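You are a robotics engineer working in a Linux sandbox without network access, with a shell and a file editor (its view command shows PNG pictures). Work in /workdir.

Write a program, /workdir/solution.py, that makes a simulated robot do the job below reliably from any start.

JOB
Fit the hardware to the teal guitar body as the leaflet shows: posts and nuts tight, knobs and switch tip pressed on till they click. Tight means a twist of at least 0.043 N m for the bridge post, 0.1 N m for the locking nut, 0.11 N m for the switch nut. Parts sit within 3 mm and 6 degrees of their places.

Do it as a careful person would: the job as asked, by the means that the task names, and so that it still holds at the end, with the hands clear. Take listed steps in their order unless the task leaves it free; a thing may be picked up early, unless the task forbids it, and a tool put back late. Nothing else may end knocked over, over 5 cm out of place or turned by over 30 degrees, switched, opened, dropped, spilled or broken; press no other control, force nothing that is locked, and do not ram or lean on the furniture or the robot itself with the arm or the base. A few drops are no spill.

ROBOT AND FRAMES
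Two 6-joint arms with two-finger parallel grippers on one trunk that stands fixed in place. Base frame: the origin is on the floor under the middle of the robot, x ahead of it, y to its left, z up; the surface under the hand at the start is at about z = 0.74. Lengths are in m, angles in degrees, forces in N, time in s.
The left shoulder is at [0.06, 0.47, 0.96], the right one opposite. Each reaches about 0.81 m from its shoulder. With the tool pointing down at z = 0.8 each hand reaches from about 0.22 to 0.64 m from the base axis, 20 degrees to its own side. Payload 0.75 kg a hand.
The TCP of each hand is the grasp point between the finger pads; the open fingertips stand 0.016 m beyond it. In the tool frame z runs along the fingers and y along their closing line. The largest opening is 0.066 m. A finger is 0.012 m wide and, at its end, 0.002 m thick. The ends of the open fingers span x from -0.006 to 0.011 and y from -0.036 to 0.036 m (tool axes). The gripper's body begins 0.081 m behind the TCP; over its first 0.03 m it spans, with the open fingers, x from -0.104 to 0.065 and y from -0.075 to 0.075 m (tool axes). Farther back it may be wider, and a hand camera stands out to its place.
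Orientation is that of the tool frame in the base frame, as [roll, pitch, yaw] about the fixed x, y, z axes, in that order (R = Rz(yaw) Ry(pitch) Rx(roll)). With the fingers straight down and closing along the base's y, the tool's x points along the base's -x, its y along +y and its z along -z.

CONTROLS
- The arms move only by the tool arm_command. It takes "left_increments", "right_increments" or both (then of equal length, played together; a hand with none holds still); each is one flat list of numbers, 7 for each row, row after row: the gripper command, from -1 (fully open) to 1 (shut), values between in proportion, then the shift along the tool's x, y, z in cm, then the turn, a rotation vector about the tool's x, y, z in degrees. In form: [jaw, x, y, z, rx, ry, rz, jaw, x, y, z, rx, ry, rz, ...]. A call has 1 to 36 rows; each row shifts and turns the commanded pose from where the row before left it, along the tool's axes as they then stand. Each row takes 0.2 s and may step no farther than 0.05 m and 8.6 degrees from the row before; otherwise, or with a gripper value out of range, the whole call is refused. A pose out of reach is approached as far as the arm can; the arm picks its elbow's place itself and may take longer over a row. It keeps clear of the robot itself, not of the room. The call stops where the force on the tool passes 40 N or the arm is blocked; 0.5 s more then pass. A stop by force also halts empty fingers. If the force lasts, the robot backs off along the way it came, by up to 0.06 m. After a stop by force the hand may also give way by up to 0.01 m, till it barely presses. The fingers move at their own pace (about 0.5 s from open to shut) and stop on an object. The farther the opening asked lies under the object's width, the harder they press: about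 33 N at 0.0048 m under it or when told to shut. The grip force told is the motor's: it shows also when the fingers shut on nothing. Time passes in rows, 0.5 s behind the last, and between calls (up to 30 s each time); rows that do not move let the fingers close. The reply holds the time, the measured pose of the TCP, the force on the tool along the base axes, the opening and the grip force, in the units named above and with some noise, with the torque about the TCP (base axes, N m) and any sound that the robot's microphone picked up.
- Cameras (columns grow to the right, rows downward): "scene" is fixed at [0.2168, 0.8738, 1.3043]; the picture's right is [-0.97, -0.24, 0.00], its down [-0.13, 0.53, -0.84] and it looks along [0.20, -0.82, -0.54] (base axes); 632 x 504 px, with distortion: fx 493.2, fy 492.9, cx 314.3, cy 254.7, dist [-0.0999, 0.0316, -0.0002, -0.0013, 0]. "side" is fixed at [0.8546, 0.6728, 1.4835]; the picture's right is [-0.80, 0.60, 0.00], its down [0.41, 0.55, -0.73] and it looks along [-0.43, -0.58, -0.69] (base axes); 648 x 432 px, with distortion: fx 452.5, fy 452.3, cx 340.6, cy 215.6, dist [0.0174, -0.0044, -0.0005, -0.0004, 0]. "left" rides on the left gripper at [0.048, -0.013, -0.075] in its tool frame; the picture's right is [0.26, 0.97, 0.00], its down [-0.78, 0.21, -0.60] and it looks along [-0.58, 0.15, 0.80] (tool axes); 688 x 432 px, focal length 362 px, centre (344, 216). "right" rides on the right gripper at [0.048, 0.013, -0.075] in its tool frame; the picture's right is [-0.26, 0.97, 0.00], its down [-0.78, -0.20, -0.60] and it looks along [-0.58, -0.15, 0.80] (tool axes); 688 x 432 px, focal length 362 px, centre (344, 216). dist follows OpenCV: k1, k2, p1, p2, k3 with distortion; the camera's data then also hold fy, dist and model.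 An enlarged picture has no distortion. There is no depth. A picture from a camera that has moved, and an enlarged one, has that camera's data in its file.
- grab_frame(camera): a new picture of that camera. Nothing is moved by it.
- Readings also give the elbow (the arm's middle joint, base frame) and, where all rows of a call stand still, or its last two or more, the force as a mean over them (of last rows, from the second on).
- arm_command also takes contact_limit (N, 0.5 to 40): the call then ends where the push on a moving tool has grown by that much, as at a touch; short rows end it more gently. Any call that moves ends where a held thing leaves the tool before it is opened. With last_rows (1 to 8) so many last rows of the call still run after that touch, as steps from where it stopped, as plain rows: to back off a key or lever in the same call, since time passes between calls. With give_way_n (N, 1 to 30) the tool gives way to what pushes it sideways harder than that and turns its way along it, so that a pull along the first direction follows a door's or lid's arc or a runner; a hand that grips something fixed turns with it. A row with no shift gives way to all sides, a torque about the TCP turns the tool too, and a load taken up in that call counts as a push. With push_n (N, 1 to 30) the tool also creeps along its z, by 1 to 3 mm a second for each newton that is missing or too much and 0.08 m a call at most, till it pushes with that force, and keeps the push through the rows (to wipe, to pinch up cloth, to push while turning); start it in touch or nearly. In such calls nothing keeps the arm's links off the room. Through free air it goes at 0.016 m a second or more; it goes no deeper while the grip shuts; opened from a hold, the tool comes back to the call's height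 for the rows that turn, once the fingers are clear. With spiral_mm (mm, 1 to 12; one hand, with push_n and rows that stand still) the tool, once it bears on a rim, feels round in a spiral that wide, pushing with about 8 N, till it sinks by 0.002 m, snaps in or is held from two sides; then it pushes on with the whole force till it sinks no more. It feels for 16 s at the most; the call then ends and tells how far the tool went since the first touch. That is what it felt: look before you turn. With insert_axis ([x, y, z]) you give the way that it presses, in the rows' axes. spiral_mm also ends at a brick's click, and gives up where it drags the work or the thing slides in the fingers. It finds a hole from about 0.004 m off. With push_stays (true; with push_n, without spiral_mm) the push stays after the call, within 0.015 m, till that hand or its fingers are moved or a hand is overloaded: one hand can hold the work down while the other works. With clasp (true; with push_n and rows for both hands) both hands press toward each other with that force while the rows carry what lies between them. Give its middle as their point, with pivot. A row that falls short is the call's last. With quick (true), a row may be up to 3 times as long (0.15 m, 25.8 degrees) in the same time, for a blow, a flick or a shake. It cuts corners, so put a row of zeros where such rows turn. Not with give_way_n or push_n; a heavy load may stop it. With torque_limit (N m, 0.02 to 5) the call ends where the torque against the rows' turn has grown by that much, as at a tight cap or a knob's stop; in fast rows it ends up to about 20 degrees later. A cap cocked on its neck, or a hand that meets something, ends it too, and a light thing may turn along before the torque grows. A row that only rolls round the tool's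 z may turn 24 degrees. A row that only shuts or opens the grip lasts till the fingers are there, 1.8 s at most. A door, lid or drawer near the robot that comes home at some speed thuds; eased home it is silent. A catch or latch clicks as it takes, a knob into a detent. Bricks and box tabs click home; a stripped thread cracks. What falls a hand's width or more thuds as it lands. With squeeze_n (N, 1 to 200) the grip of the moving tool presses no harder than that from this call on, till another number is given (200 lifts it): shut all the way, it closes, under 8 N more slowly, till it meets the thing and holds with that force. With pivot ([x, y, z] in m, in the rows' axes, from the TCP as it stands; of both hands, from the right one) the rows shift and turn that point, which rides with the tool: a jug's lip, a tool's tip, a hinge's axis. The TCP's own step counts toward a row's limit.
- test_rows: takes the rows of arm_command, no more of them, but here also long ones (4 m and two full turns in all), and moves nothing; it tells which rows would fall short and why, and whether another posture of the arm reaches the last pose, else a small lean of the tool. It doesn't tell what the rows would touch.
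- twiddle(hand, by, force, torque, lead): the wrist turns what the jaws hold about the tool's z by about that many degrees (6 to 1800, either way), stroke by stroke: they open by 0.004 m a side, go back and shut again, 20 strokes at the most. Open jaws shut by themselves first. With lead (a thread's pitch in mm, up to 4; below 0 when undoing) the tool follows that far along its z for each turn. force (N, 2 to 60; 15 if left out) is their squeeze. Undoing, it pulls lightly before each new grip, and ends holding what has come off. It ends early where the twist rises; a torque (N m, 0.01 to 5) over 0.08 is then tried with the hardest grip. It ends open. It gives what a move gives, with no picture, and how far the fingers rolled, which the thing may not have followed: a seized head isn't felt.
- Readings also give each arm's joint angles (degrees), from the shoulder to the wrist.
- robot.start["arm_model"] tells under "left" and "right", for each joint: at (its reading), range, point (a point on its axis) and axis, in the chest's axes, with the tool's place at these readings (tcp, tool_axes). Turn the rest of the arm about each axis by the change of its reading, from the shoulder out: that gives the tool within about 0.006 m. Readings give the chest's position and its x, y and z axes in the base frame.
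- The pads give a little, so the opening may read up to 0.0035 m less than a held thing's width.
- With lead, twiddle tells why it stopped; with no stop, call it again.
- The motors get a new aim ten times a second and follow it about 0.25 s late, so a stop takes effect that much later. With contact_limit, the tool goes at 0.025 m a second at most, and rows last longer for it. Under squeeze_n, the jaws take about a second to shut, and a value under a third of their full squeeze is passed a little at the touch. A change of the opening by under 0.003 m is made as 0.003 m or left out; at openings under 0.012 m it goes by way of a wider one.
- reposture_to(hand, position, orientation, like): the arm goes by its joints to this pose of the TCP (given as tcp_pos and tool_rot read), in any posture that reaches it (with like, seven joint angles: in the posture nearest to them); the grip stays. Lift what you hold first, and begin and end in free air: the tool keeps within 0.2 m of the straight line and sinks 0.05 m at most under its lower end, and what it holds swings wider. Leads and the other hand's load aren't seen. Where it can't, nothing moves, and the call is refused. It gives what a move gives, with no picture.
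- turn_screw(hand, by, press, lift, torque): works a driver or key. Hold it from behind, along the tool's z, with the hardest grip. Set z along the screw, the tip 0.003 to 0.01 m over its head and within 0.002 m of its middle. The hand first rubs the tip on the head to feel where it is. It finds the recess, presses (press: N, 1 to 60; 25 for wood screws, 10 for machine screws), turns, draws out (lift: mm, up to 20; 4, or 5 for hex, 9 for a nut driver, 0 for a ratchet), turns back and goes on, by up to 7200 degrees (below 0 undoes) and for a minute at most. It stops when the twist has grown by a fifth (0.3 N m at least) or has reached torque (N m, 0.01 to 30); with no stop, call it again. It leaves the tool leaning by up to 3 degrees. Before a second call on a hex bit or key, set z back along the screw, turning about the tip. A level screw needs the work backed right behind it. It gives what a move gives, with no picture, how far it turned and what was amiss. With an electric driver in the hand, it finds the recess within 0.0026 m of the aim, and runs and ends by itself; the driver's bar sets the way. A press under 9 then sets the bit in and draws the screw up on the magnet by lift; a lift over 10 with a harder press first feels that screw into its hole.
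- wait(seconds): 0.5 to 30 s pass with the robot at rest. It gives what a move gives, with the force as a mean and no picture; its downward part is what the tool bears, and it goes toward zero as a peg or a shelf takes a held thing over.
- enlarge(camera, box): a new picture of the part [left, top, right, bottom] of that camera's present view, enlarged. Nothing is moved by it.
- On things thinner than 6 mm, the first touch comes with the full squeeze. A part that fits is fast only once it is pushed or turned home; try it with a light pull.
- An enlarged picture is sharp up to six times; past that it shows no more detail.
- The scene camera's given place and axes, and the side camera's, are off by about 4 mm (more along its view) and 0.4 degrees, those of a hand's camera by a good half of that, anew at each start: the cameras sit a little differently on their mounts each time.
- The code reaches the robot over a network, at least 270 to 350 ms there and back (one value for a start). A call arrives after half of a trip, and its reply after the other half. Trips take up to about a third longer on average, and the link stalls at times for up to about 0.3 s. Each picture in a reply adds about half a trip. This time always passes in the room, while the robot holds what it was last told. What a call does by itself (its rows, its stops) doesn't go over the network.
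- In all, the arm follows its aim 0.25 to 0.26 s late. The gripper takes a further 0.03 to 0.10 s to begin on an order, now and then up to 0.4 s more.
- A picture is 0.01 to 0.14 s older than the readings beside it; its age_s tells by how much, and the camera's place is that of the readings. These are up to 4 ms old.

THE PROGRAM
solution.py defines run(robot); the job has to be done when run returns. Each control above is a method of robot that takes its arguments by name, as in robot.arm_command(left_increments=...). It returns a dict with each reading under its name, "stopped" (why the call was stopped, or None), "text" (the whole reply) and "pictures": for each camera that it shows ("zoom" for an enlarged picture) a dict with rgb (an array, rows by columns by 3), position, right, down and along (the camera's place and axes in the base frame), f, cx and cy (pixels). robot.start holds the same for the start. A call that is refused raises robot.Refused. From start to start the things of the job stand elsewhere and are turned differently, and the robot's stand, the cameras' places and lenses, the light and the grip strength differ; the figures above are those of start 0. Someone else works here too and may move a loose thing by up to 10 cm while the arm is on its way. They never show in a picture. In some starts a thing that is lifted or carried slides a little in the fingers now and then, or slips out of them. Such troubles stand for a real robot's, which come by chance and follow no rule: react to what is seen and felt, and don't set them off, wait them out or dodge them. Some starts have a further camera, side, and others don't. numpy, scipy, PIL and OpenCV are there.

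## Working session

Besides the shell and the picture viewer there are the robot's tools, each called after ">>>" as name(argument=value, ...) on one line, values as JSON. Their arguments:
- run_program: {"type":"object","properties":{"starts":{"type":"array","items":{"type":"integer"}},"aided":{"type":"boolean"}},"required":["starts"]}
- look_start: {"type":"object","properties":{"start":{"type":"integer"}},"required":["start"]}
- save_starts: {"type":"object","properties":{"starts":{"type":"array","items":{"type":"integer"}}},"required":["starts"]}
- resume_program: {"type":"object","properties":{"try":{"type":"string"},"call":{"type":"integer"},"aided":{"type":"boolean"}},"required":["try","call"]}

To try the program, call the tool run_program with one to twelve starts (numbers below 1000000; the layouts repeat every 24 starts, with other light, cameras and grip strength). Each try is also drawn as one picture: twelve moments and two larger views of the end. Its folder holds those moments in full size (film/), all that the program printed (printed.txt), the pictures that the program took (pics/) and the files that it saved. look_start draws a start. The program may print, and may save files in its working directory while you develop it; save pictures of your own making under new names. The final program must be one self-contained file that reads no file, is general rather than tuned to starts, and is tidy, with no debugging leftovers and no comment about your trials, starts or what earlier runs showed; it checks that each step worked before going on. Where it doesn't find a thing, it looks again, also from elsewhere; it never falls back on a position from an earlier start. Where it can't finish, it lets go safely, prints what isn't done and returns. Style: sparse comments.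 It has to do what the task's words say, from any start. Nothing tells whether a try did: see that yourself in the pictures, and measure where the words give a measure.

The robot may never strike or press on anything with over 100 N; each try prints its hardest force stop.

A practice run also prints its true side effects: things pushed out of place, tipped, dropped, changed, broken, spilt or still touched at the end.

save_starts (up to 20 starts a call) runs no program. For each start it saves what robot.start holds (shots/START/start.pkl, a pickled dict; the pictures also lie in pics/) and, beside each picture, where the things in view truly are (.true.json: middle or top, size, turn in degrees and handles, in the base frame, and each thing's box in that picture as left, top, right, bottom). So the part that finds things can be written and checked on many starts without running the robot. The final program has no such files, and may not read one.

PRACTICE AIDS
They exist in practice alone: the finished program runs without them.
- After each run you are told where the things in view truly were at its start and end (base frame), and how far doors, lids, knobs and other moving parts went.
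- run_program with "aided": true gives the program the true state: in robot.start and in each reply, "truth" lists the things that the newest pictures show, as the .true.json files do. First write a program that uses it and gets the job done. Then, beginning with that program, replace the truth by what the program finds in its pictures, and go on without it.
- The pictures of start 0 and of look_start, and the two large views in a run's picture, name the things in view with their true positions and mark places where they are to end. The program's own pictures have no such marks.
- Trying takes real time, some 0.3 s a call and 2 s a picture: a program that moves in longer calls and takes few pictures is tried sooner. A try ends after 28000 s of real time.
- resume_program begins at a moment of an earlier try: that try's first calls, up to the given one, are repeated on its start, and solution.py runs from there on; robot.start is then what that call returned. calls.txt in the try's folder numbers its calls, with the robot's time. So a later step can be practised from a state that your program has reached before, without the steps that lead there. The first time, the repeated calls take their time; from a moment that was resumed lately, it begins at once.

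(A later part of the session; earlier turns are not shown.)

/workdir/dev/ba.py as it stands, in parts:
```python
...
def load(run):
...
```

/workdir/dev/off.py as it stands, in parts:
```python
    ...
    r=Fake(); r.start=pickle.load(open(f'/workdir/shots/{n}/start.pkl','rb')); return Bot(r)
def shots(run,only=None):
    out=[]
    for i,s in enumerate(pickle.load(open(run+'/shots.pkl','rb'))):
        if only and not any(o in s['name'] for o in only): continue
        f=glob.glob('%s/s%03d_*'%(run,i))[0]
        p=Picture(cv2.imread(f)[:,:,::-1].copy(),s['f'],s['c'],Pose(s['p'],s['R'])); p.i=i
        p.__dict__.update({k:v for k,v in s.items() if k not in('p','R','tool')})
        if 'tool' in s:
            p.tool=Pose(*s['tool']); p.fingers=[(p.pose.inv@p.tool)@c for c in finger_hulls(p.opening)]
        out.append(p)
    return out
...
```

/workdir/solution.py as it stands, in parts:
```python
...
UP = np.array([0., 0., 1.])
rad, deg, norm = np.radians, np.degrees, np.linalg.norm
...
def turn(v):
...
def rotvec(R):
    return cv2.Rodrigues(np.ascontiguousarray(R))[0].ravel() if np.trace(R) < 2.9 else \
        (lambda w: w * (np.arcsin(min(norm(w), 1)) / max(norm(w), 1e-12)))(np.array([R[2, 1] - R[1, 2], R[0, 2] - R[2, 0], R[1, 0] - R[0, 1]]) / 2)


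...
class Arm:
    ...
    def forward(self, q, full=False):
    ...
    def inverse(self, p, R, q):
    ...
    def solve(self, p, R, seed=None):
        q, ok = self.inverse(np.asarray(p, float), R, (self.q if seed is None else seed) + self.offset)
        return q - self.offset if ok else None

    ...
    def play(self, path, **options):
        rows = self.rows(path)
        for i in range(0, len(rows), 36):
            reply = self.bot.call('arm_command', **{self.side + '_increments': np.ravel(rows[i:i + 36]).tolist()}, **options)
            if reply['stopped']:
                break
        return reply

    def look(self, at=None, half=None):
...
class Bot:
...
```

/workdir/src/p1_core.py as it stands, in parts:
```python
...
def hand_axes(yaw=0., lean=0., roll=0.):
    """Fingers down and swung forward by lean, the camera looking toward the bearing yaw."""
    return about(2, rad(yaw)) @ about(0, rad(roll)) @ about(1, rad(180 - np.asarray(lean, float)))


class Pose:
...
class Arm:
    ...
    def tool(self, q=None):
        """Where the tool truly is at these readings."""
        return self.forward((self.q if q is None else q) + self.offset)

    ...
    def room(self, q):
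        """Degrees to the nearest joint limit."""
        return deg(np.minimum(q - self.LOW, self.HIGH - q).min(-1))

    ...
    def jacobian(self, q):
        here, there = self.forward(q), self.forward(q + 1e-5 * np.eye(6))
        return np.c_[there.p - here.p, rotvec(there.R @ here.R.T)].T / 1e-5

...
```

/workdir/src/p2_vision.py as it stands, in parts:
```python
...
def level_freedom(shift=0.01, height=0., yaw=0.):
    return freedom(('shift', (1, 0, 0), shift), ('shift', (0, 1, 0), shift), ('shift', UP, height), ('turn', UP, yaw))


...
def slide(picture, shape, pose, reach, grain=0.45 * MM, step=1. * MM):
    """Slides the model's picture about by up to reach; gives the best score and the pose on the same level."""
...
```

```bash
cd /workdir; ls runs runs/008_start18 shots/18 shots/18/pics pics | head -220; cat dev/ba.py dev/fiterr.py dev/mont.py
```

```text
pics:
leaf_a.png
leaf_b.png
leaf_big.png
leaf_small.png
m_left0.png
m_left1.png
m_scene0.png
m_scene1.png
t.png

runs:
003_start18
004_start18
005_start20
006_start18
007_start18
007_start2
007_start4
008_start18
009_start18
010_start18

runs/008_start18:
calls.txt
film
film.png
log.pkl
out.txt
pics
printed.txt
s000_post_top.png
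s001_post_side.png
s002_post2_top.png
s003_post2_side.png
s004_spacer_top.png
s005_spacer_side.png
s006_nut_top.png
s007_nut_side.png
s008_knob_top.png
s009_knob_side.png
s010_washer_top.png
s011_washer_side.png
s012_snut_top.png
s013_snut_side.png
s014_socket_top.png
s015_socket_side.png
s016_tip_top.png
s017_tip_side.png
s018_pin_top.png
s019_pin_side.png
s020_stud_top.png
s021_stud_side.png
s022_pot_top.png
s023_pot_side.png
s024_pickup_top.png
s025_pickup_side.png
s026_ring_top.png
s027_ring_side.png
s028_bridge_top.png
s029_bridge_side.png
s030_tail_top.png
s031_tail_side.png
s032_guard_top.png
s033_guard_side.png
s034_switch_top.png
s035_switch_side.png
s036_gpin_top.png
s037_gpin_side.png
s038_bush_top.png
s039_bush_side.png
s040_cav_top.png
s041_cav_side.png
s042_other.png
s043_other.png
s044_finger.png
s045_other.png
s046_finger.png
s047_finger.png
shots.pkl
solution.py

shots/18:
pics
start.pkl

shots/18/pics:
000_left.json
000_left.png
000_left.true.json
000_right.json
000_right.png
000_right.true.json
000_scene.json
000_scene.png
000_scene.true.json
000_side.json
000_side.png
000_side.true.json
import sys,glob,json,cv2,pickle,numpy as np
sys.path.insert(0,'dev')
from kin import *
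import scipy.sparse as sp, scipy.sparse.linalg as sl
def load(run):
    L=pickle.load(open(run+'/log.pkl','rb'))
    files=[f for f in sorted(glob.glob(run+'/pics/*.png')) if not f.split('/')[-1].startswith('000')]
    V=[];last=L[0][2];k=0
    for name,kw,r,*_ in L[1:]:
        if 'clock' in r: last=r
        if name in('grab_frame','enlarge'):
            c=list(r['pictures'].values())[0]; f=files[k]; k+=1
            if kw['camera'] in('left','right'):
                V.append(dict(file=f,h=kw['camera'],cam=c,r=last,zoom=name=='enlarge'))
    return L,V
def camR(c):
    U,_,W=np.linalg.svd(np.array([c['right'],c['down'],c['along']]).T); return U@W
def feats(V):
    sift=cv2.SIFT_create(1500,contrastThreshold=0.012)
    for h in('left','right'):
        med=np.percentile([cv2.imread(v['file'],0) for v in V if v['h']==h],85,axis=0)
        m=cv2.erode((med>70).astype(np.uint8),np.ones((13,13)))
        for v in V:
            if v['h']!=h: continue
            g=cv2.imread(v['file'],0); k,d=sift.detectAndCompute(g,m)
            v['uv']=np.array([p.pt for p in k])-0.25+0.5; v['d']=np.sqrt(d/d.sum(1,keepdims=True))
            c=v['cam']; v['R']=camR(c); v['p']=np.array(c['position'],float)
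            v['xn']=(v['uv']-[c['cx'],c['cy']])/c['f']
            ray=np.c_[v['xn'],np.ones(len(k))]@v['R'].T
            v['g']=(v['p']+ray*((0.765-v['p'][2])/ray[:,2])[:,None])[:,:2]
def tracks(V):
    par={}
    def find(a):
        while par.setdefault(a,a)!=a: a=par[a]
        return a
    for i,a in enumerate(V):
        for j,b in enumerate(V[:i]):
            S=a['d']@b['d'].T
            G=np.linalg.norm(a['g'][:,None]-b['g'][None],axis=2)<0.07
            S=np.where(G,S,0); m=S.argmax(1); s=np.sort(S,1)[:,-2:]
            d=np.sqrt(np.maximum(2-2*s,0))
            ok=(d[:,1]<0.72*d[:,0])&(S.argmax(0)[m]==np.arange(len(m)))&(s[:,1]>0.85)
            if ok.sum()<15: continue
            E,inl=cv2.findEssentialMat(a['xn'][ok],b['xn'][m[ok]],np.eye(3),cv2.RANSAC,0.999,0.7/362)
            if inl is None or inl.sum()<12: continue
            for k in np.where(ok)[0][inl.ravel()>0]: par[find((i,k))]=find((j,m[k]))
    T={}
    for a in par: T.setdefault(find(a),[]).append(a)
    return [t for t in T.values() if len(t)>=3 and len({a[0] for a in t})==len(t)]
def tri(V,t):
    A=np.zeros((3,3));b=np.zeros(3)
    for i,k in t:
        d=V[i]['R']@np.r_[V[i]['xn'][k],1]; d/=np.linalg.norm(d); M=np.eye(3)-np.outer(d,d); A+=M;b+=M@V[i]['p']
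    A[2,2]+=.3; b[2]+=.3*.76
    return np.linalg.solve(A,b)
def skew(v):
    K=np.zeros(v.shape+(3,)); K[...,0,1]=-v[...,2];K[...,0,2]=v[...,1];K[...,1,0]=v[...,2];K[...,1,2]=-v[...,0];K[...,2,0]=-v[...,1];K[...,2,1]=v[...,0]; return K
def ba(V,T):
    X=np.array([tri(V,t) for t in T]); ci=np.array([i for t in T for i,k in t]); pi=np.array([n for n,t in enumerate(T) for _ in t])
    ob=np.array([V[i]['xn'][k] for t in T for i,k in t])
    R=np.array([v['R'] for v in V]);P=np.array([v['p'] for v in V]);R0=R.copy();P0=P.copy();n=len(V)
    for it in range(40):
        d=X[pi]-P[ci]; c=np.einsum('nji,nj->ni',R[ci],d); e=(c[:,:2]/c[:,2:]-ob)*362
        en=np.linalg.norm(e,axis=1); s=max(0.4,30*0.7**it); w=1/np.sqrt(1+(en/s)**2)**1.5*(c[:,2]>.03)/0.3
        A=np.zeros((len(c),2,3));A[:,0,0]=A[:,1,1]=1/c[:,2];A[:,:,2]=-c[:,:2]/c[:,2:]**2;A=A@R[ci].transpose(0,2,1)*362*w[:,None,None]
        Jc=np.concatenate([-A,A@skew(d)],2)
        rows=np.arange(2*len(c)).reshape(-1,2,1)
        JC=sp.csr_matrix((Jc.ravel(),(np.broadcast_to(rows,Jc.shape).ravel(),np.broadcast_to(ci[:,None,None]*6+np.arange(6),Jc.shape).ravel())),shape=(2*len(c),6*n))
        JP=sp.csr_matrix((A.ravel(),(np.broadcast_to(rows,A.shape).ravel(),np.broadcast_to(pi[:,None,None]*3+np.arange(3),A.shape).ravel())),shape=(2*len(c),3*len(X)))
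        r=(e*w[:,None]).ravel()
        Hp=np.zeros((len(X),3,3)); np.add.at(Hp,pi,A.transpose(0,2,1)@A); Hi=sp.bsr_matrix((np.linalg.inv(Hp+np.eye(3)*1e3),np.arange(len(X)),np.arange(len(X)+1)))
        W=JC.T@JP; pw=np.tile(np.r_[[1/.02**2]*3,[1/.1**2]*3],n)
        pe=np.c_[P-P0,Rot.from_matrix(R@R0.transpose(0,2,1)).as_rotvec()].ravel()
        S=(JC.T@JC-W@Hi@W.T).toarray(); H=S+np.diag(pw); gp=JP.T@r
        dc=-np.linalg.solve(H,JC.T@r-W@(Hi@gp)+pw*pe); X-=(Hi@(gp+W.T@dc)).reshape(-1,3)
        dc=dc.reshape(-1,6); P+=dc[:,:3]; R=Rot.from_rotvec(dc[:,3:]).as_matrix()@R
    print('tracks',len(T),'med',np.median(en),'inl',(en<1).mean())
    for i,v in enumerate(V):
        v['Rb']=R[i];v['pb']=P[i];v['n']=((ci==i)&(en<1)).sum(); v['H']=S[6*i:6*i+6,6*i:6*i+6]
        for k in('d','g','uv','xn'): v.pop(k)
    good=np.bincount(pi,en<1)>=4
    return X[good],S
if __name__=='__main__':
    for run in sys.argv[1:]:
        L,V=load(run); feats(V); T=tracks(V); X,S=ba(V,T); print([int(v['n']) for v in V])
        pickle.dump((L[0][2],V,X,S),open(run+'/ba.pkl','wb'))
        print('real',sum(l[3] for l in L[1:]))
import sys; sys.path.insert(0,'dev')
from ba import *
from scipy.optimize import least_squares
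np.set_printoptions(precision=2,suppress=True,linewidth=200,floatmode='fixed',sign=' ')
def grav(K,q):
    p,R,Jm,P=K.fk(q,True); A=Jm[3:].T
    ms=[(1,(P[1]+P[2])/2,1.0),(2,P[2],0.5),(3,(P[2]+P[4])/2,0.7),(4,P[4],0.4),(5,p-R[:,2]*0.12,0.9)]
    return np.array([sum(A[j]@np.cross(c-P[j],[0,0,-9.8*m]) for k,c,m in ms if k>=j) for j in range(6)])
for run in sys.argv[2:]:
    st,V,X,S=pickle.load(open(run+'/ba.pkl','rb'))
    K={h:Kin(st,h) for h in('left','right')}
    prev={h:K[h].q0 for h in K}
    for v in V:
        k=K[v['h']]; v['q']=k.read(v['r'])[0]; v['tau']=grav(k,v['q']); v['dir']=np.sign(v['q']-prev[v['h']]); prev[v['h']]=v['q']
        p,R=k.fk(v['q']); v['mp']=R.T@(v['cam']['position']-p); v['mR']=R.T@camR(v['cam'])
    M={h:(np.mean([v['mp'] for v in V if v['h']==h],0),Rot.from_matrix([v['mR'] for v in V if v['h']==h]).mean().as_matrix()) for h in K}
    V=[v for v in V if v['n']>=30]
    mode=sys.argv[1]
    sig=np.r_[[.03]*6,[.01 if 'c' in mode else 1e-7]*6,[.01 if 'b' in mode else 1e-7]*6,[.01 if 'd' in mode else 1e-7]*6,[.003]*3,[.005]*3,[.03 if 's' in mode else 1e-7]*6,[.003 if 'o' in mode else 1e-7]*3,[.01 if 'o' in mode else 1e-7]*3]; N=len(sig)
    def res(x,show=False):
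        g=x[:7]; G=Rot.from_rotvec(g[3:6]).as_matrix(); out=[]
        for v in V:
            a=(x[7:7+N] if v['h']=='left' else x[7+N:])*sig
            q=v['q']+a[:6]+a[6:12]*v['tau']+a[12:18]*np.tanh(v['tau']/.03)+a[18:24]*v['dir']+a[30:36]*(v['q']-np.radians([30,20,90,0,80,20]))
            p,R=K[v['h']].fk(q); mp,mR=M[v['h']]
            Rb=Rot.from_rotvec(a[39:42]).as_matrix(); o=K[v['h']].pt[0]; p=o+Rb@(p-o)+a[36:39]; R=Rb@R
            pc=p+R@(mp+a[24:27]); Rc=R@Rot.from_rotvec(a[27:30]).as_matrix()@mR
            pb=G@(v['pb']-[.45,0,.9])*(1+g[6])+[.45,0,.9]+g[:3]
            out.append(np.r_[(pb-pc)*1000,np.degrees(Rot.from_matrix(G@v['Rb']@Rc.T).as_rotvec())])
        out=np.array(out)
        if show: return out
        return np.r_[(out/[.7,.7,.7,.15,.15,.15]).ravel(),x[7:]]
    x=np.zeros(7+2*N); act=np.r_[np.ones(7),sig,sig]>1e-6
    for it in range(3):
        r=res(x); Jm=np.array([(res(x+1e-5*e)-r)/1e-5 for e in np.eye(len(x))[act]]).T; d=np.zeros(act.sum())
        for k in range(10):
            rr=r+Jm@d; w=1/np.sqrt(1+(rr/1.5)**2) if k else np.ones(len(r)); w[-2*N:]=1
            d=-np.linalg.lstsq(Jm*w[:,None],r*w,rcond=None)[0]
        x[act]+=d
    s=type('S',(),dict(x=x)); o=res(x,True)
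    print(run,mode,'rms',o.std(0),'mad',np.median(abs(o),0)*1.48,'gauge',s.x[:3]*1000,np.degrees(s.x[3:6]),s.x[6].round(4))
    for a in(s.x[7:7+N]*sig,s.x[7+N:]*sig):
        print('  off',np.degrees(a[:6]),'cam',a[24:27]*1000,np.degrees(a[27:30]))
        print('     ',*[f'{n} {np.degrees(a[i:i+6])}' for n,i in (('c',6),('b',12),('d',18)) if n in mode], a[30:36]*100 if 's' in mode else '', (a[36:39]*1000,np.degrees(a[39:])) if 'o' in mode else '')
    pickle.dump((s.x[:7],),open(run+'/gauge.pkl','wb'))

import sys,glob,cv2,numpy as np
def mont(files,cols=4,w=500,out='pics/t.png',crop=None):
    ims=[]
    for f in files:
        im=cv2.imread(f) if isinstance(f,str) else f
        if crop: im=im[:,crop:-crop]
        im=cv2.resize(im,(w,int(w*432/(688-2*(crop or 0)))),interpolation=cv2.INTER_AREA)
        if isinstance(f,str): cv2.putText(im,f.split('/')[-1][:-4],(3,14),0,.5,(0,255,0),1)
        ims.append(im)
    while len(ims)%cols: ims.append(ims[0]*0)
    cv2.imwrite(out,np.vstack([np.hstack(ims[i:i+cols]) for i in range(0,len(ims),cols)]))
if __name__=='__main__':
    mont(sys.argv[4:],int(sys.argv[1]),int(sys.argv[2]),crop=int(sys.argv[3]))
```

View /workdir/pics/leaf_big.png

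```text
read_image /workdir/pics/leaf_big.png failed: ret.returncode=1, ret.stderr=b'convert: the picture is 4128x2592 pixels; each side may be at most 4096\n'
```

View /workdir/start0/pics/000_scene.png

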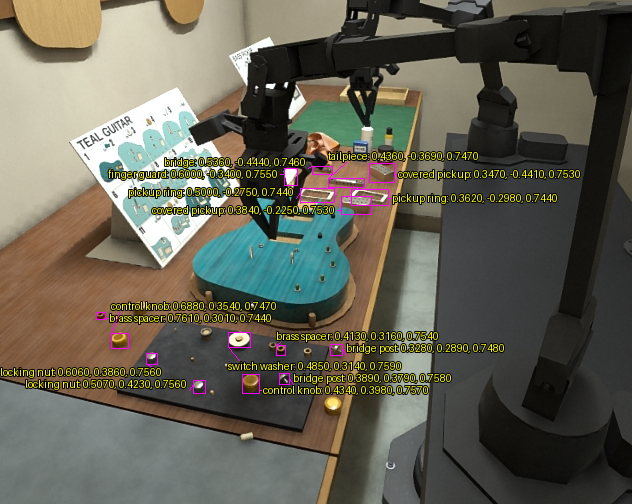

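View /workdir/pics/leaf_small.png

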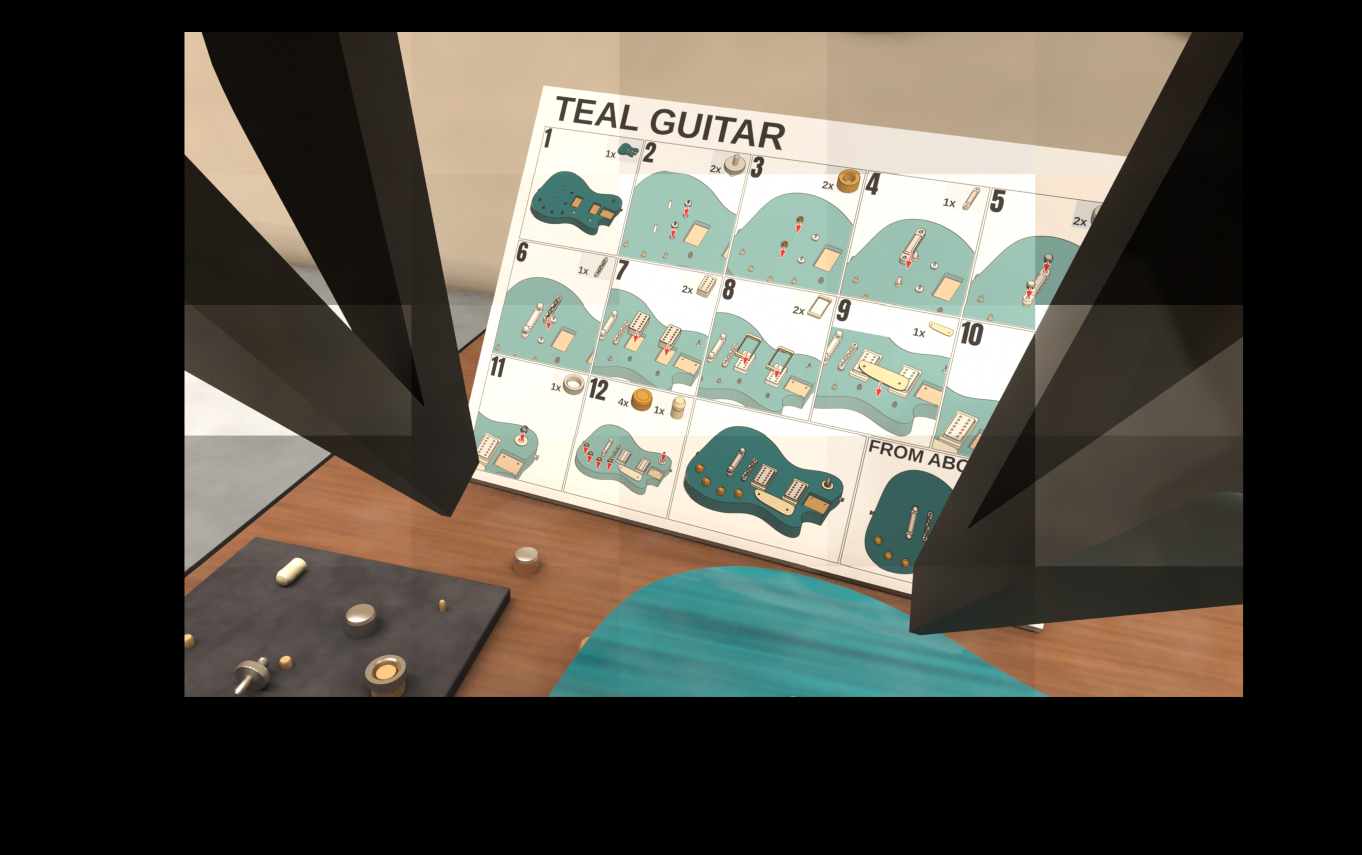

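```bash
cd /workdir; python dev/mont.py 6 320 110 runs/008_start18/s0[0-2]*.png; cat runs/010_start18/calls.txt | head -5; python - <<'E'
import pickle
s=pickle.load(open('shots/18/start.pkl','rb'))
print(s['text'][:1500]); print(s.keys())
import json
t=json.load(open('shots/18/pics/000_scene.true.json')); print(json.dumps(t)[:3500])
E
```

```text
1 1.6 s reposture_to
2 3.3 s reposture_to
3 5.2 s arm_command
4 8.1 s wait
5 10.2 s arm_command
clock: 0.0
left_tcp_pos: [0.2729, 0.0978, 1.0689]
left_tool_rot: [179.0, -0.6, 179.9]
left_contact_force: [1.0, 0.7, 0.7]
left_torque: [-0.01, 0.02, -0.04]
left_opening: 0.066
left_grip_force: 0.0
left_joint angles: [60.2, 15.0, 0.0, 68.5, 0.1, 97.7, 60.0]
left_elbow: [0.1271, 0.3531, 1.234]
right_tcp_pos: [0.3334, -0.1159, 1.021]
right_tool_rot: [-179.0, -0.8, -179.7]
right_contact_force: [-0.7, 0.1, 0.0]
right_torque: [-0.02, -0.02, 0.02]
right_opening: 0.066
right_grip_force: 0.0
right_joint angles: [52.3, 18.5, 0.0, 72.4, 0.0, 90.4, 52.0]
right_elbow: [0.1529, -0.35, 1.2251]
chest position: [-0.0001, -0.0001, 0.9601]
chest axes: [[1.0, 0.0, 0.0], [0.0, 1.0, 0.0], [0.0, 0.0, 1.0]]
dict_keys(['stopped', 'text', 'clock', 'left_tcp_pos', 'left_tool_rot', 'left_contact_force', 'left_torque', 'left_opening', 'left_grip_force', 'left_joint angles', 'left_elbow', 'right_tcp_pos', 'right_tool_rot', 'right_contact_force', 'right_torque', 'right_opening', 'right_grip_force', 'right_joint angles', 'right_elbow', 'chest position', 'chest axes', 'pictures', 'arm_model'])
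{"time_s": 0.0, "things": [{"name": "covered pickup", "centre": [0.429, -0.407, 0.753], "size": [0.038, 0.07, 0.026], "yaw": -52.0, "tilt": 0, "foot_top_z": [0.74, 0.766], "box": [345, 211, 376, 229]}, {"name": "pickup ring", "centre": [0.62, -0.554, 0.744], "size": [0.046, 0.089, 0.008], "yaw": 64.0, "tilt": 0, "foot_top_z": [0.74, 0.748], "box": [281, 198, 315, 209]}, {"name": "brass spacer", "centre": [0.348, 0.25, 0.754], "size": [0.014, 0.013, 0.008], "yaw": 2.0, "tilt": 0, "foot_top_z": [0.75, 0.758], "box": [370, 362, 381, 372]}, {"name": "covered pickup", "centre": [0.433, -0.512, 0.753], "size": [0.038, 0.07, 0.026], "yaw": -34.0, "tilt": 0, "foot_top_z": [0.74, 0.766], "box": [349, 200, 376, 215]}, {"name": "pickup ring", "centre": [0.545, -0.371, 0.744], "size": [0.046, 0.089, 0.008], "yaw": -163.0, "tilt": 0, "foot_top_z": [0.74, 0.748], "box": [307, 218, 323, 226]}, {"name": "brass spacer", "centre": [0.507, 0.354, 0.754], "size": [0.014, 0.013, 0.008], "yaw": -22.0, "tilt": 0, "foot_top_z": [0.75, 0.758], "box": [233, 395, 245, 407]}, {"name": "bridge", "centre": [0.336, -0.485, 0.746], "size": [0.014, 0.087, 0.012], "yaw": -96.0, "tilt": 0, "foot_top_z": [0.74, 0.752], "box": [383, 212, 416, 220]}, {"name": "tailpiece", "centre": [0.33, -0.564, 0.747], "size": [0.018, 0.101, 0.015], "yaw": -176.0, "tilt": 0, "foot_top_z": [0.74, 0.755], "box": [398, 201, 406, 214]}, {"name": "switch washer", "centre": [0.485, 0.214, 0.759], "size": [0.034, 0.032, 0.002], "yaw": -90.0, "tilt": 0, "foot_top_z": [0.758, 0.76], "box": [271, 335, 294, 348]}, {"name": "finger guard", "centre": [0.71, -0.403, 0.755], "size": [0.125, 0.046, 0.003], "yaw": -84.0, "tilt": 0, "foot_top_z": [0.754, 0.757], "box": [239, 207, 264, 221]}, {"name": "bridge post", "centre": [0.527, 0.276,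 0.758], "size": [0.016, 0.016, 0.022], "yaw": 3.0, "tilt": 90, "foot_top_z": [0.75, 0.766], "box": [233, 356, 250, 368]}, {"name": "locking nut", "centre": [0.577, 0.249, 0.756], "size": [0.016, 0.016, 0.012], "yaw": 66.0, "tilt": 0, "foot_top_z": [0.75, 0.762], "box": [208, 344, 220, 356]}, {"name": "bridge post", "centre": [0.464, 0.391, 0.747], "size": [0.016, 0.016, 0.022], "yaw": -140.0, "tilt": 124, "foot_top_z": [0.733, 0.761], "box": [259, 420, 273, 438]}, {"name": "locking nut", "centre": [0.66, 0.187, 0.746], "size": [0.016, 0.016, 0.012], "yaw": -62.0, "tilt": 0, "foot_top_z": [0.74, 0.752], "box": [171, 324, 182, 335]}, {"name": "control knob", "centre": [0.341, 0.215, 0.757], "size": [0.025, 0.024, 0.014], "yaw": -157.0, "tilt": 0, "foot_top_z": [0.75, 0.764], "box": [373, 343, 391, 361]}, {"name": "control knob", "centre": [0.428, 0.288, 0.757], "size": [0.025, 0.024, 0.014], "yaw": -57.0, "tilt": 0, "foot_top_z": [0.75, 0.764], "box": [302, 366, 322, 385]}]}
```

View /workdir/pics/t.png

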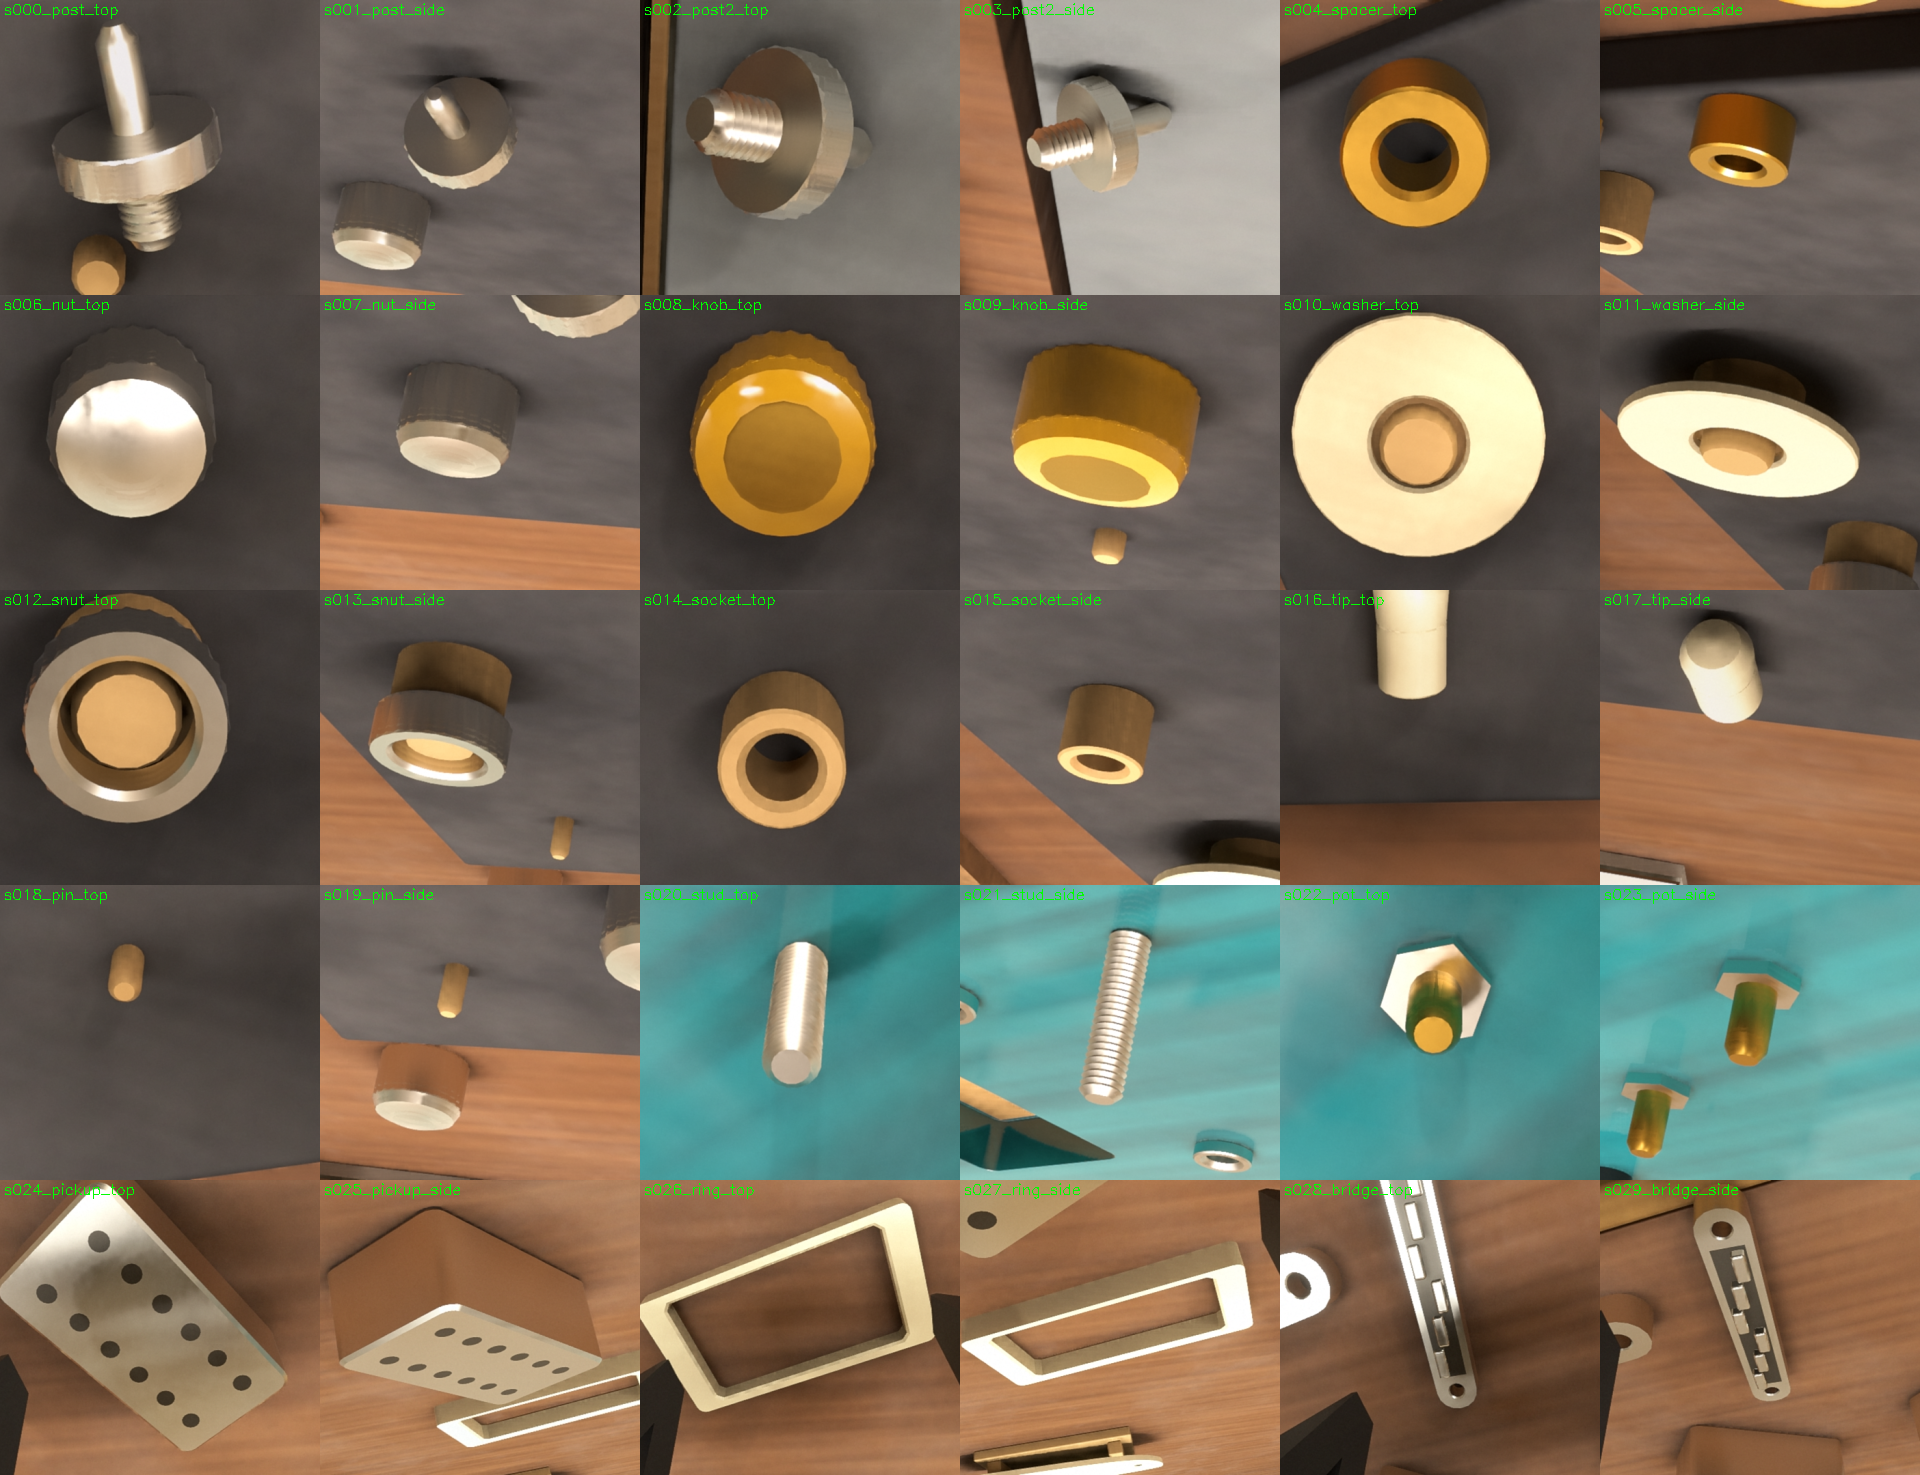

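```bash
cd /workdir; cat > dev/devrun.py <<'E'

# ---- dev harness
import pickle, time, traceback
np.set_printoptions(precision=2, suppress=True, linewidth=200)
CAL = {18: ([0.23,0.35,-0.19,0.05,0.00,-2.76,1.92,-0.90,0.45,-0.06,-0.17,0.08],[0.26,0.06,0.08,-1.54,0.74,0.15,5.41,1.06,-2.84,0.08,0.02,0.01])}
OUT = open('out.txt', 'w')
SHOTS, LOG = [], []
NOW = [0., 0]
def say(*a):
    print('[%d %.0fs]' % (NOW[1], NOW[0]), *a, file=OUT, flush=True)
def setcal(b, n):
    for arm, c in zip(b.arms, CAL[n]):
        arm.offset = rad(c[:6]); arm.mount = np.r_[np.array(c[6:9]) / 1000, rad(c[9:])]
def keep(name, pic, **kw):
    cv2.imwrite('s%03d_%s.jpg' % (len(SHOTS), name), pic.rgb[:, :, ::-1], [cv2.IMWRITE_JPEG_QUALITY, 97])
    SHOTS.append(dict(name=name, p=pic.pose.p, R=pic.pose.R, f=pic.f, c=pic.c, q=pic.q, side=pic.arm.side, opening=pic.opening, tool=(pic.tool.p, pic.tool.R), call=NOW[1], **kw))
    return pic
_call = Bot.call
def call(self, name, **kw):
    aims = [a.aim.copy() for a in self.arms]
    r = _call(self, name, **kw)
    NOW[1] += 1
    NOW[0] = r.get('clock', NOW[0])
    LOG.append(dict(name=name, kw=kw, r={k: v for k, v in r.items() if k not in ('pictures',)}, aims=aims, qs=[a.q.copy() for a in self.arms], n=NOW[1]))
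    extra = [l for l in r.get('text', '').split('\n') if l and not l.startswith(('clock', 'left_', 'right_', 'chest', 'truth'))]
    if extra and name not in ('enlarge', 'grab_frame'): say('   >>', name, ' | '.join(extra)[:400])
    return r
Bot.call = call
def dump():
    pickle.dump(LOG, open('log.pkl', 'wb')); pickle.dump(SHOTS, open('shots.pkl', 'wb'))
def run(robot):
    try:
        main(robot)
    except Exception:
        say(traceback.format_exc())
    finally:
        dump()
E
cat > dev/build.sh <<'E'
#!/bin/bash
cd /workdir; cat src/p*.py dev/devrun.py "$@" > solution.py; python -m py_compile solution.py && wc -l solution.py
E
chmod +x dev/build.sh
sed -i 's/^def shots(run,only=None):/def shots(run,only=None):/' dev/off.py
cat > dev/crude.py <<'E'
SAG = rad([0, 1.1, 0.8, 0, -0.3, 0]); BAND = rad([.33, .72, .5, .15, .25, .35])
def sync(bot):
    for arm in bot.arms:
        p = arm.forward(arm.q)
        bot.call('reposture_to', hand=arm.side, position=p.p.tolist(), orientation=Rotation.from_matrix(p.R).as_euler('xyz', degrees=True).tolist())
        arm.aim = arm.inverse(p); arm.dir = np.zeros(6); arm.bias = np.zeros(6); arm.goal = arm.q.copy()
def aims(arm, qs, min_move=rad(.15)):
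    out = []; last = arm.q
    for q in qs:
        if np.ndim(q) == 0: out.append(q); continue
        d = q - last
        arm.dir = np.where(abs(d) > min_move, np.sign(d), arm.dir); last = np.where(abs(d) > min_move, q, last)
        out.append(q - SAG + BAND * arm.dir + arm.bias); arm.goal = q
    return out
def jmove(arm, qs, learn=True, **kw):
    q0 = arm.q.copy()
    r = arm.play(aims(arm, qs), **kw)
    if learn and not r['stopped']:
        arm.bias += np.where(abs(arm.q - q0) > rad(.3), 0.7, 0.5) * (arm.goal - arm.q)
    return r
def between(a, b, n):
    w = rotvec(b.R @ a.R.T)
    return [Pose(a.p + (b.p - a.p) * t, turn(w * t) @ a.R) for t in np.arange(1, n + 1) / n]
def line(arm, pose, n=None, **kw):
    a = arm.tool(); n = n or max(3, int(norm(pose.p - a.p) / 0.012))
    qs = [arm.solve(p) for p in between(a, pose, n)]
    assert min(arm.room(q) for q in qs) > 0, deg(qs[-1])
    return jmove(arm, qs + [qs[-1]], **kw)
def travel(arm, pose, z=0.88):
    a = arm.tool()
    q = arm.solve(pose); assert arm.room(q) > 0, deg(q)
    qs = [arm.solve(a + UP * max(0, z - a.p[2])), arm.solve(pose + UP * max(0, z - pose.p[2])), q, q]
    return jmove(arm, [q for q in qs if arm.room(q) > -3])
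def err(arm, pose):
    t = arm.tool(); return np.r_[(t.p - pose.p) / MM, deg(rotvec(t.R @ pose.R.T))]
def fine(arm, pose, tol=0.5):
    for i in range(5):
        e = err(arm, pose)
        if norm(e[:2]) < tol: break
        J = arm.jacobian(arm.q)[:2][:, 3:5]
        dq = np.zeros(6); dq[3:5] = -np.linalg.solve(J, e[:2] * MM)
        d = np.where(abs(dq) > rad(.06), np.sign(dq), arm.dir)
        step = np.where(abs(dq) > rad(.06), dq + BAND * (d - arm.dir), 0); arm.dir = d
        arm.play([arm.aim + step] * 2)
        say('  fine', e[:3], '->', err(arm, pose)[:3], deg(dq[3:5]))
def locate(arm, shape, pose, name, half=0.02, reach=0.008, height=0.):
    pic = keep(name, arm.look(pose.p + UP * shape.height / 2, half))
    s, p = slide(pic, shape, pose, reach)
    p, m, v = fit([pic], shape, p, level_freedom(height=height))
    say(name, 'at', p.p / MM, 'slide %.2f match %.2f vis %.2f' % (s, m, v))
    return p
def state(arm, what):
    say(what, 'tcp', arm.tool().p / MM, 'lag', deg(arm.aim - arm.q), 'F', arm.force, 'T', arm.torque, 'open %.1f grip %.1f' % (arm.opening / MM, arm.squeeze))
def jaw(arm, w, **kw):
    return arm.play([w, arm.aim, arm.aim, arm.aim], **kw)
def pick(arm, shape, pose, name, yaw, lean=0., clear=0.002, squeeze=15, wide=0.012):
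    R = hand_axes(yaw, lean)
    g = lambda p: Pose(p.p + UP * (clear + 0.016 * np.cos(rad(lean)) + .006 * abs(np.sin(rad(lean)))), R)
    jaw(arm, 2 * shape.radius + wide)
    travel(arm, g(pose) + UP * 0.03)
    pose = locate(arm, shape, pose, name)
    line(arm, g(pose) + UP * 0.012); say('pre', err(arm, g(pose) + UP * .012))
    line(arm, g(pose)); say('at', err(arm, g(pose)))
    keep(name + '_open', arm.look(pose.p, 0.025))
    jaw(arm, 0., squeeze_n=squeeze); state(arm, 'shut')
    pose = locate(arm, shape, pose, name + '_shut', reach=0.003)
    held = arm.tool().inv @ pose
    say('held', held.p / MM, held.axis)
    line(arm, arm.tool() + UP * 0.04); state(arm, 'lifted')
    keep(name + '_up', arm.look((arm.tool() @ held).p, 0.02))
    return held
def bring(arm, held, shape, seat, name, top, yaw, lean=0.):
    R = hand_axes(yaw, lean)
    g = lambda s, h: Pose(s.p + UP * h - R @ held.p, R)
    travel(arm, g(seat, top + 0.035))
    seat = locate(arm, shape, seat, name, half=0.025)
    line(arm, g(seat, top + 0.015)); line(arm, g(seat, top + 0.004)); say('over', err(arm, g(seat, top + 0.004)))
    fine(arm, g(seat, top))
    keep(name + '_over', arm.look(seat.p + UP * top, 0.025))
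    return seat, g
def press(arm, depth, n, what, **kw):
    for i in range(n):
        q = arm.inverse(arm.forward(arm.aim) + UP * -depth)
        r = arm.play([(arm.aim + q) / 2, q, q, q], **kw); state(arm, what)
        if r['stopped']: break
E
cat > dev/x1.py <<'E'
def main(robot):
    bot = Bot(robot); setcal(bot, 18); sync(bot); L = bot.left
    TOP = 0.789
    travel(L, Pose((.45, .29, .90), hand_axes(-25)))
    for w in (0.066, 0.03, 0.012, 0.):
        jaw(L, w); keep('fing%d' % (w * 1000), L.look()); 
        for s in (-1, 1) if w > .02 else (0,): keep('fingz%d' % (w * 1000), L.look(L.tool() @ np.array([0, s * w / 2, .008]), 0.022))
    held = pick(L, NUT, Pose((.575, .247, .75)), 'nut', -25, squeeze=15)
    seat, g = bring(L, held, STUD, Pose((.447, .015, TOP)), 'stud', 0.0245, -50)
    press(L, 0.003, 5, 'nut down')
    keep('nut_on', L.look(seat.p + UP * .025, 0.025))
    for i in range(3):
        r = bot.call('twiddle', hand='left', by=720, force=15, torque=0.12, lead=1.); state(L, 'twiddle'); L.jaw = 1 - 2 * L.opening / WIDE
        keep('nut_tw', L.look(seat.p + UP * .025, 0.025))
    line(L, L.tool() + UP * 0.04, learn=False)
    keep('nut_left', L.look(seat.p + UP * .02, 0.025))
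    held = pick(L, KNOB, Pose((.426, .286, .75)), 'knob', -25, squeeze=30)
    seat, g = bring(L, held, POT, Pose((.415, .097, TOP)), 'pot', 0.0135, -45)
    press(L, 0.003, 12, 'knob down')
    keep('knob_on', L.look(seat.p + UP * .012, 0.025))
    jaw(L, 0.04); line(L, L.tool() + UP * 0.04, learn=False)
    keep('knob_left', L.look(seat.p + UP * .012, 0.025))
E
dev/build.sh dev/crude.py dev/x1.py
```

```text
651 solution.py
```

>>> run_program(starts=[18])

```text
start 18: the program ran to its end; ended at 110 s after 81 calls; force stops 0; side effects: none; picture: runs/011_start18/film.png
truly, at the start (base frame, m): covered pickup middle [0.429, -0.407, 0.753], turned -52.0 degrees; pickup ring middle [0.62, -0.554, 0.744], turned 64.0 degrees; brass spacer middle [0.348, 0.25, 0.754], turned 2.0 degrees; covered pickup middle [0.433, -0.512, 0.753], turned -34.0 degrees; pickup ring middle [0.545, -0.371, 0.744], turned -163.0 degrees; brass spacer middle [0.507, 0.354, 0.754], turned -22.0 degrees; bridge middle [0.336, -0.485, 0.746], turned -96.0 degrees; tailpiece middle [0.33, -0.564, 0.747], turned -176.0 degrees; switch washer middle [0.485, 0.214, 0.759], turned -90.0 degrees; finger guard middle [0.71, -0.403, 0.755], turned -84.0 degrees; bridge post middle [0.527, 0.276, 0.758], turned 3.0 degrees; locking nut middle [0.577, 0.249, 0.756], turned 66.0 degrees; bridge post middle [0.464, 0.391, 0.747], turned -140.0 degrees; locking nut middle [0.66, 0.187, 0.746], turned -62.0 degrees; control knob middle [0.341, 0.215, 0.757], turned -157.0 degrees; control knob middle [0.428, 0.288, 0.757], turned -57.0 degrees
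truly, at the end (base frame, m): covered pickup middle [0.429, -0.407, 0.753], turned -52.0 degrees; pickup ring middle [0.62, -0.554, 0.744], turned 64.0 degrees; brass spacer middle [0.348, 0.25, 0.754], turned 2.0 degrees; covered pickup middle [0.433, -0.512, 0.753], turned -34.0 degrees; pickup ring middle [0.545, -0.371, 0.744], turned -163.0 degrees; brass spacer middle [0.507, 0.354, 0.754], turned -22.0 degrees; bridge middle [0.336, -0.485, 0.746], turned -96.0 degrees; tailpiece middle [0.33, -0.564, 0.747], turned -176.0 degrees; switch washer middle [0.485, 0.214, 0.759], turned -90.0 degrees; finger guard middle [0.71, -0.403, 0.755], turned -84.0 degrees; bridge post middle [0.526, 0.286, 0.758], turned 93.0 degrees; locking nut middle [0.587, 0.246, 0.756], turned 50.0 degrees; bridge post middle [0.464, 0.391, 0.747], turned -140.0 degrees; locking nut middle [0.66, 0.187, 0.746], turned -62.0 degrees; control knob middle [0.341, 0.215, 0.757], turned -157.0 degrees; control knob middle [0.416, 0.102, 0.799], turned -80.0 degrees
```

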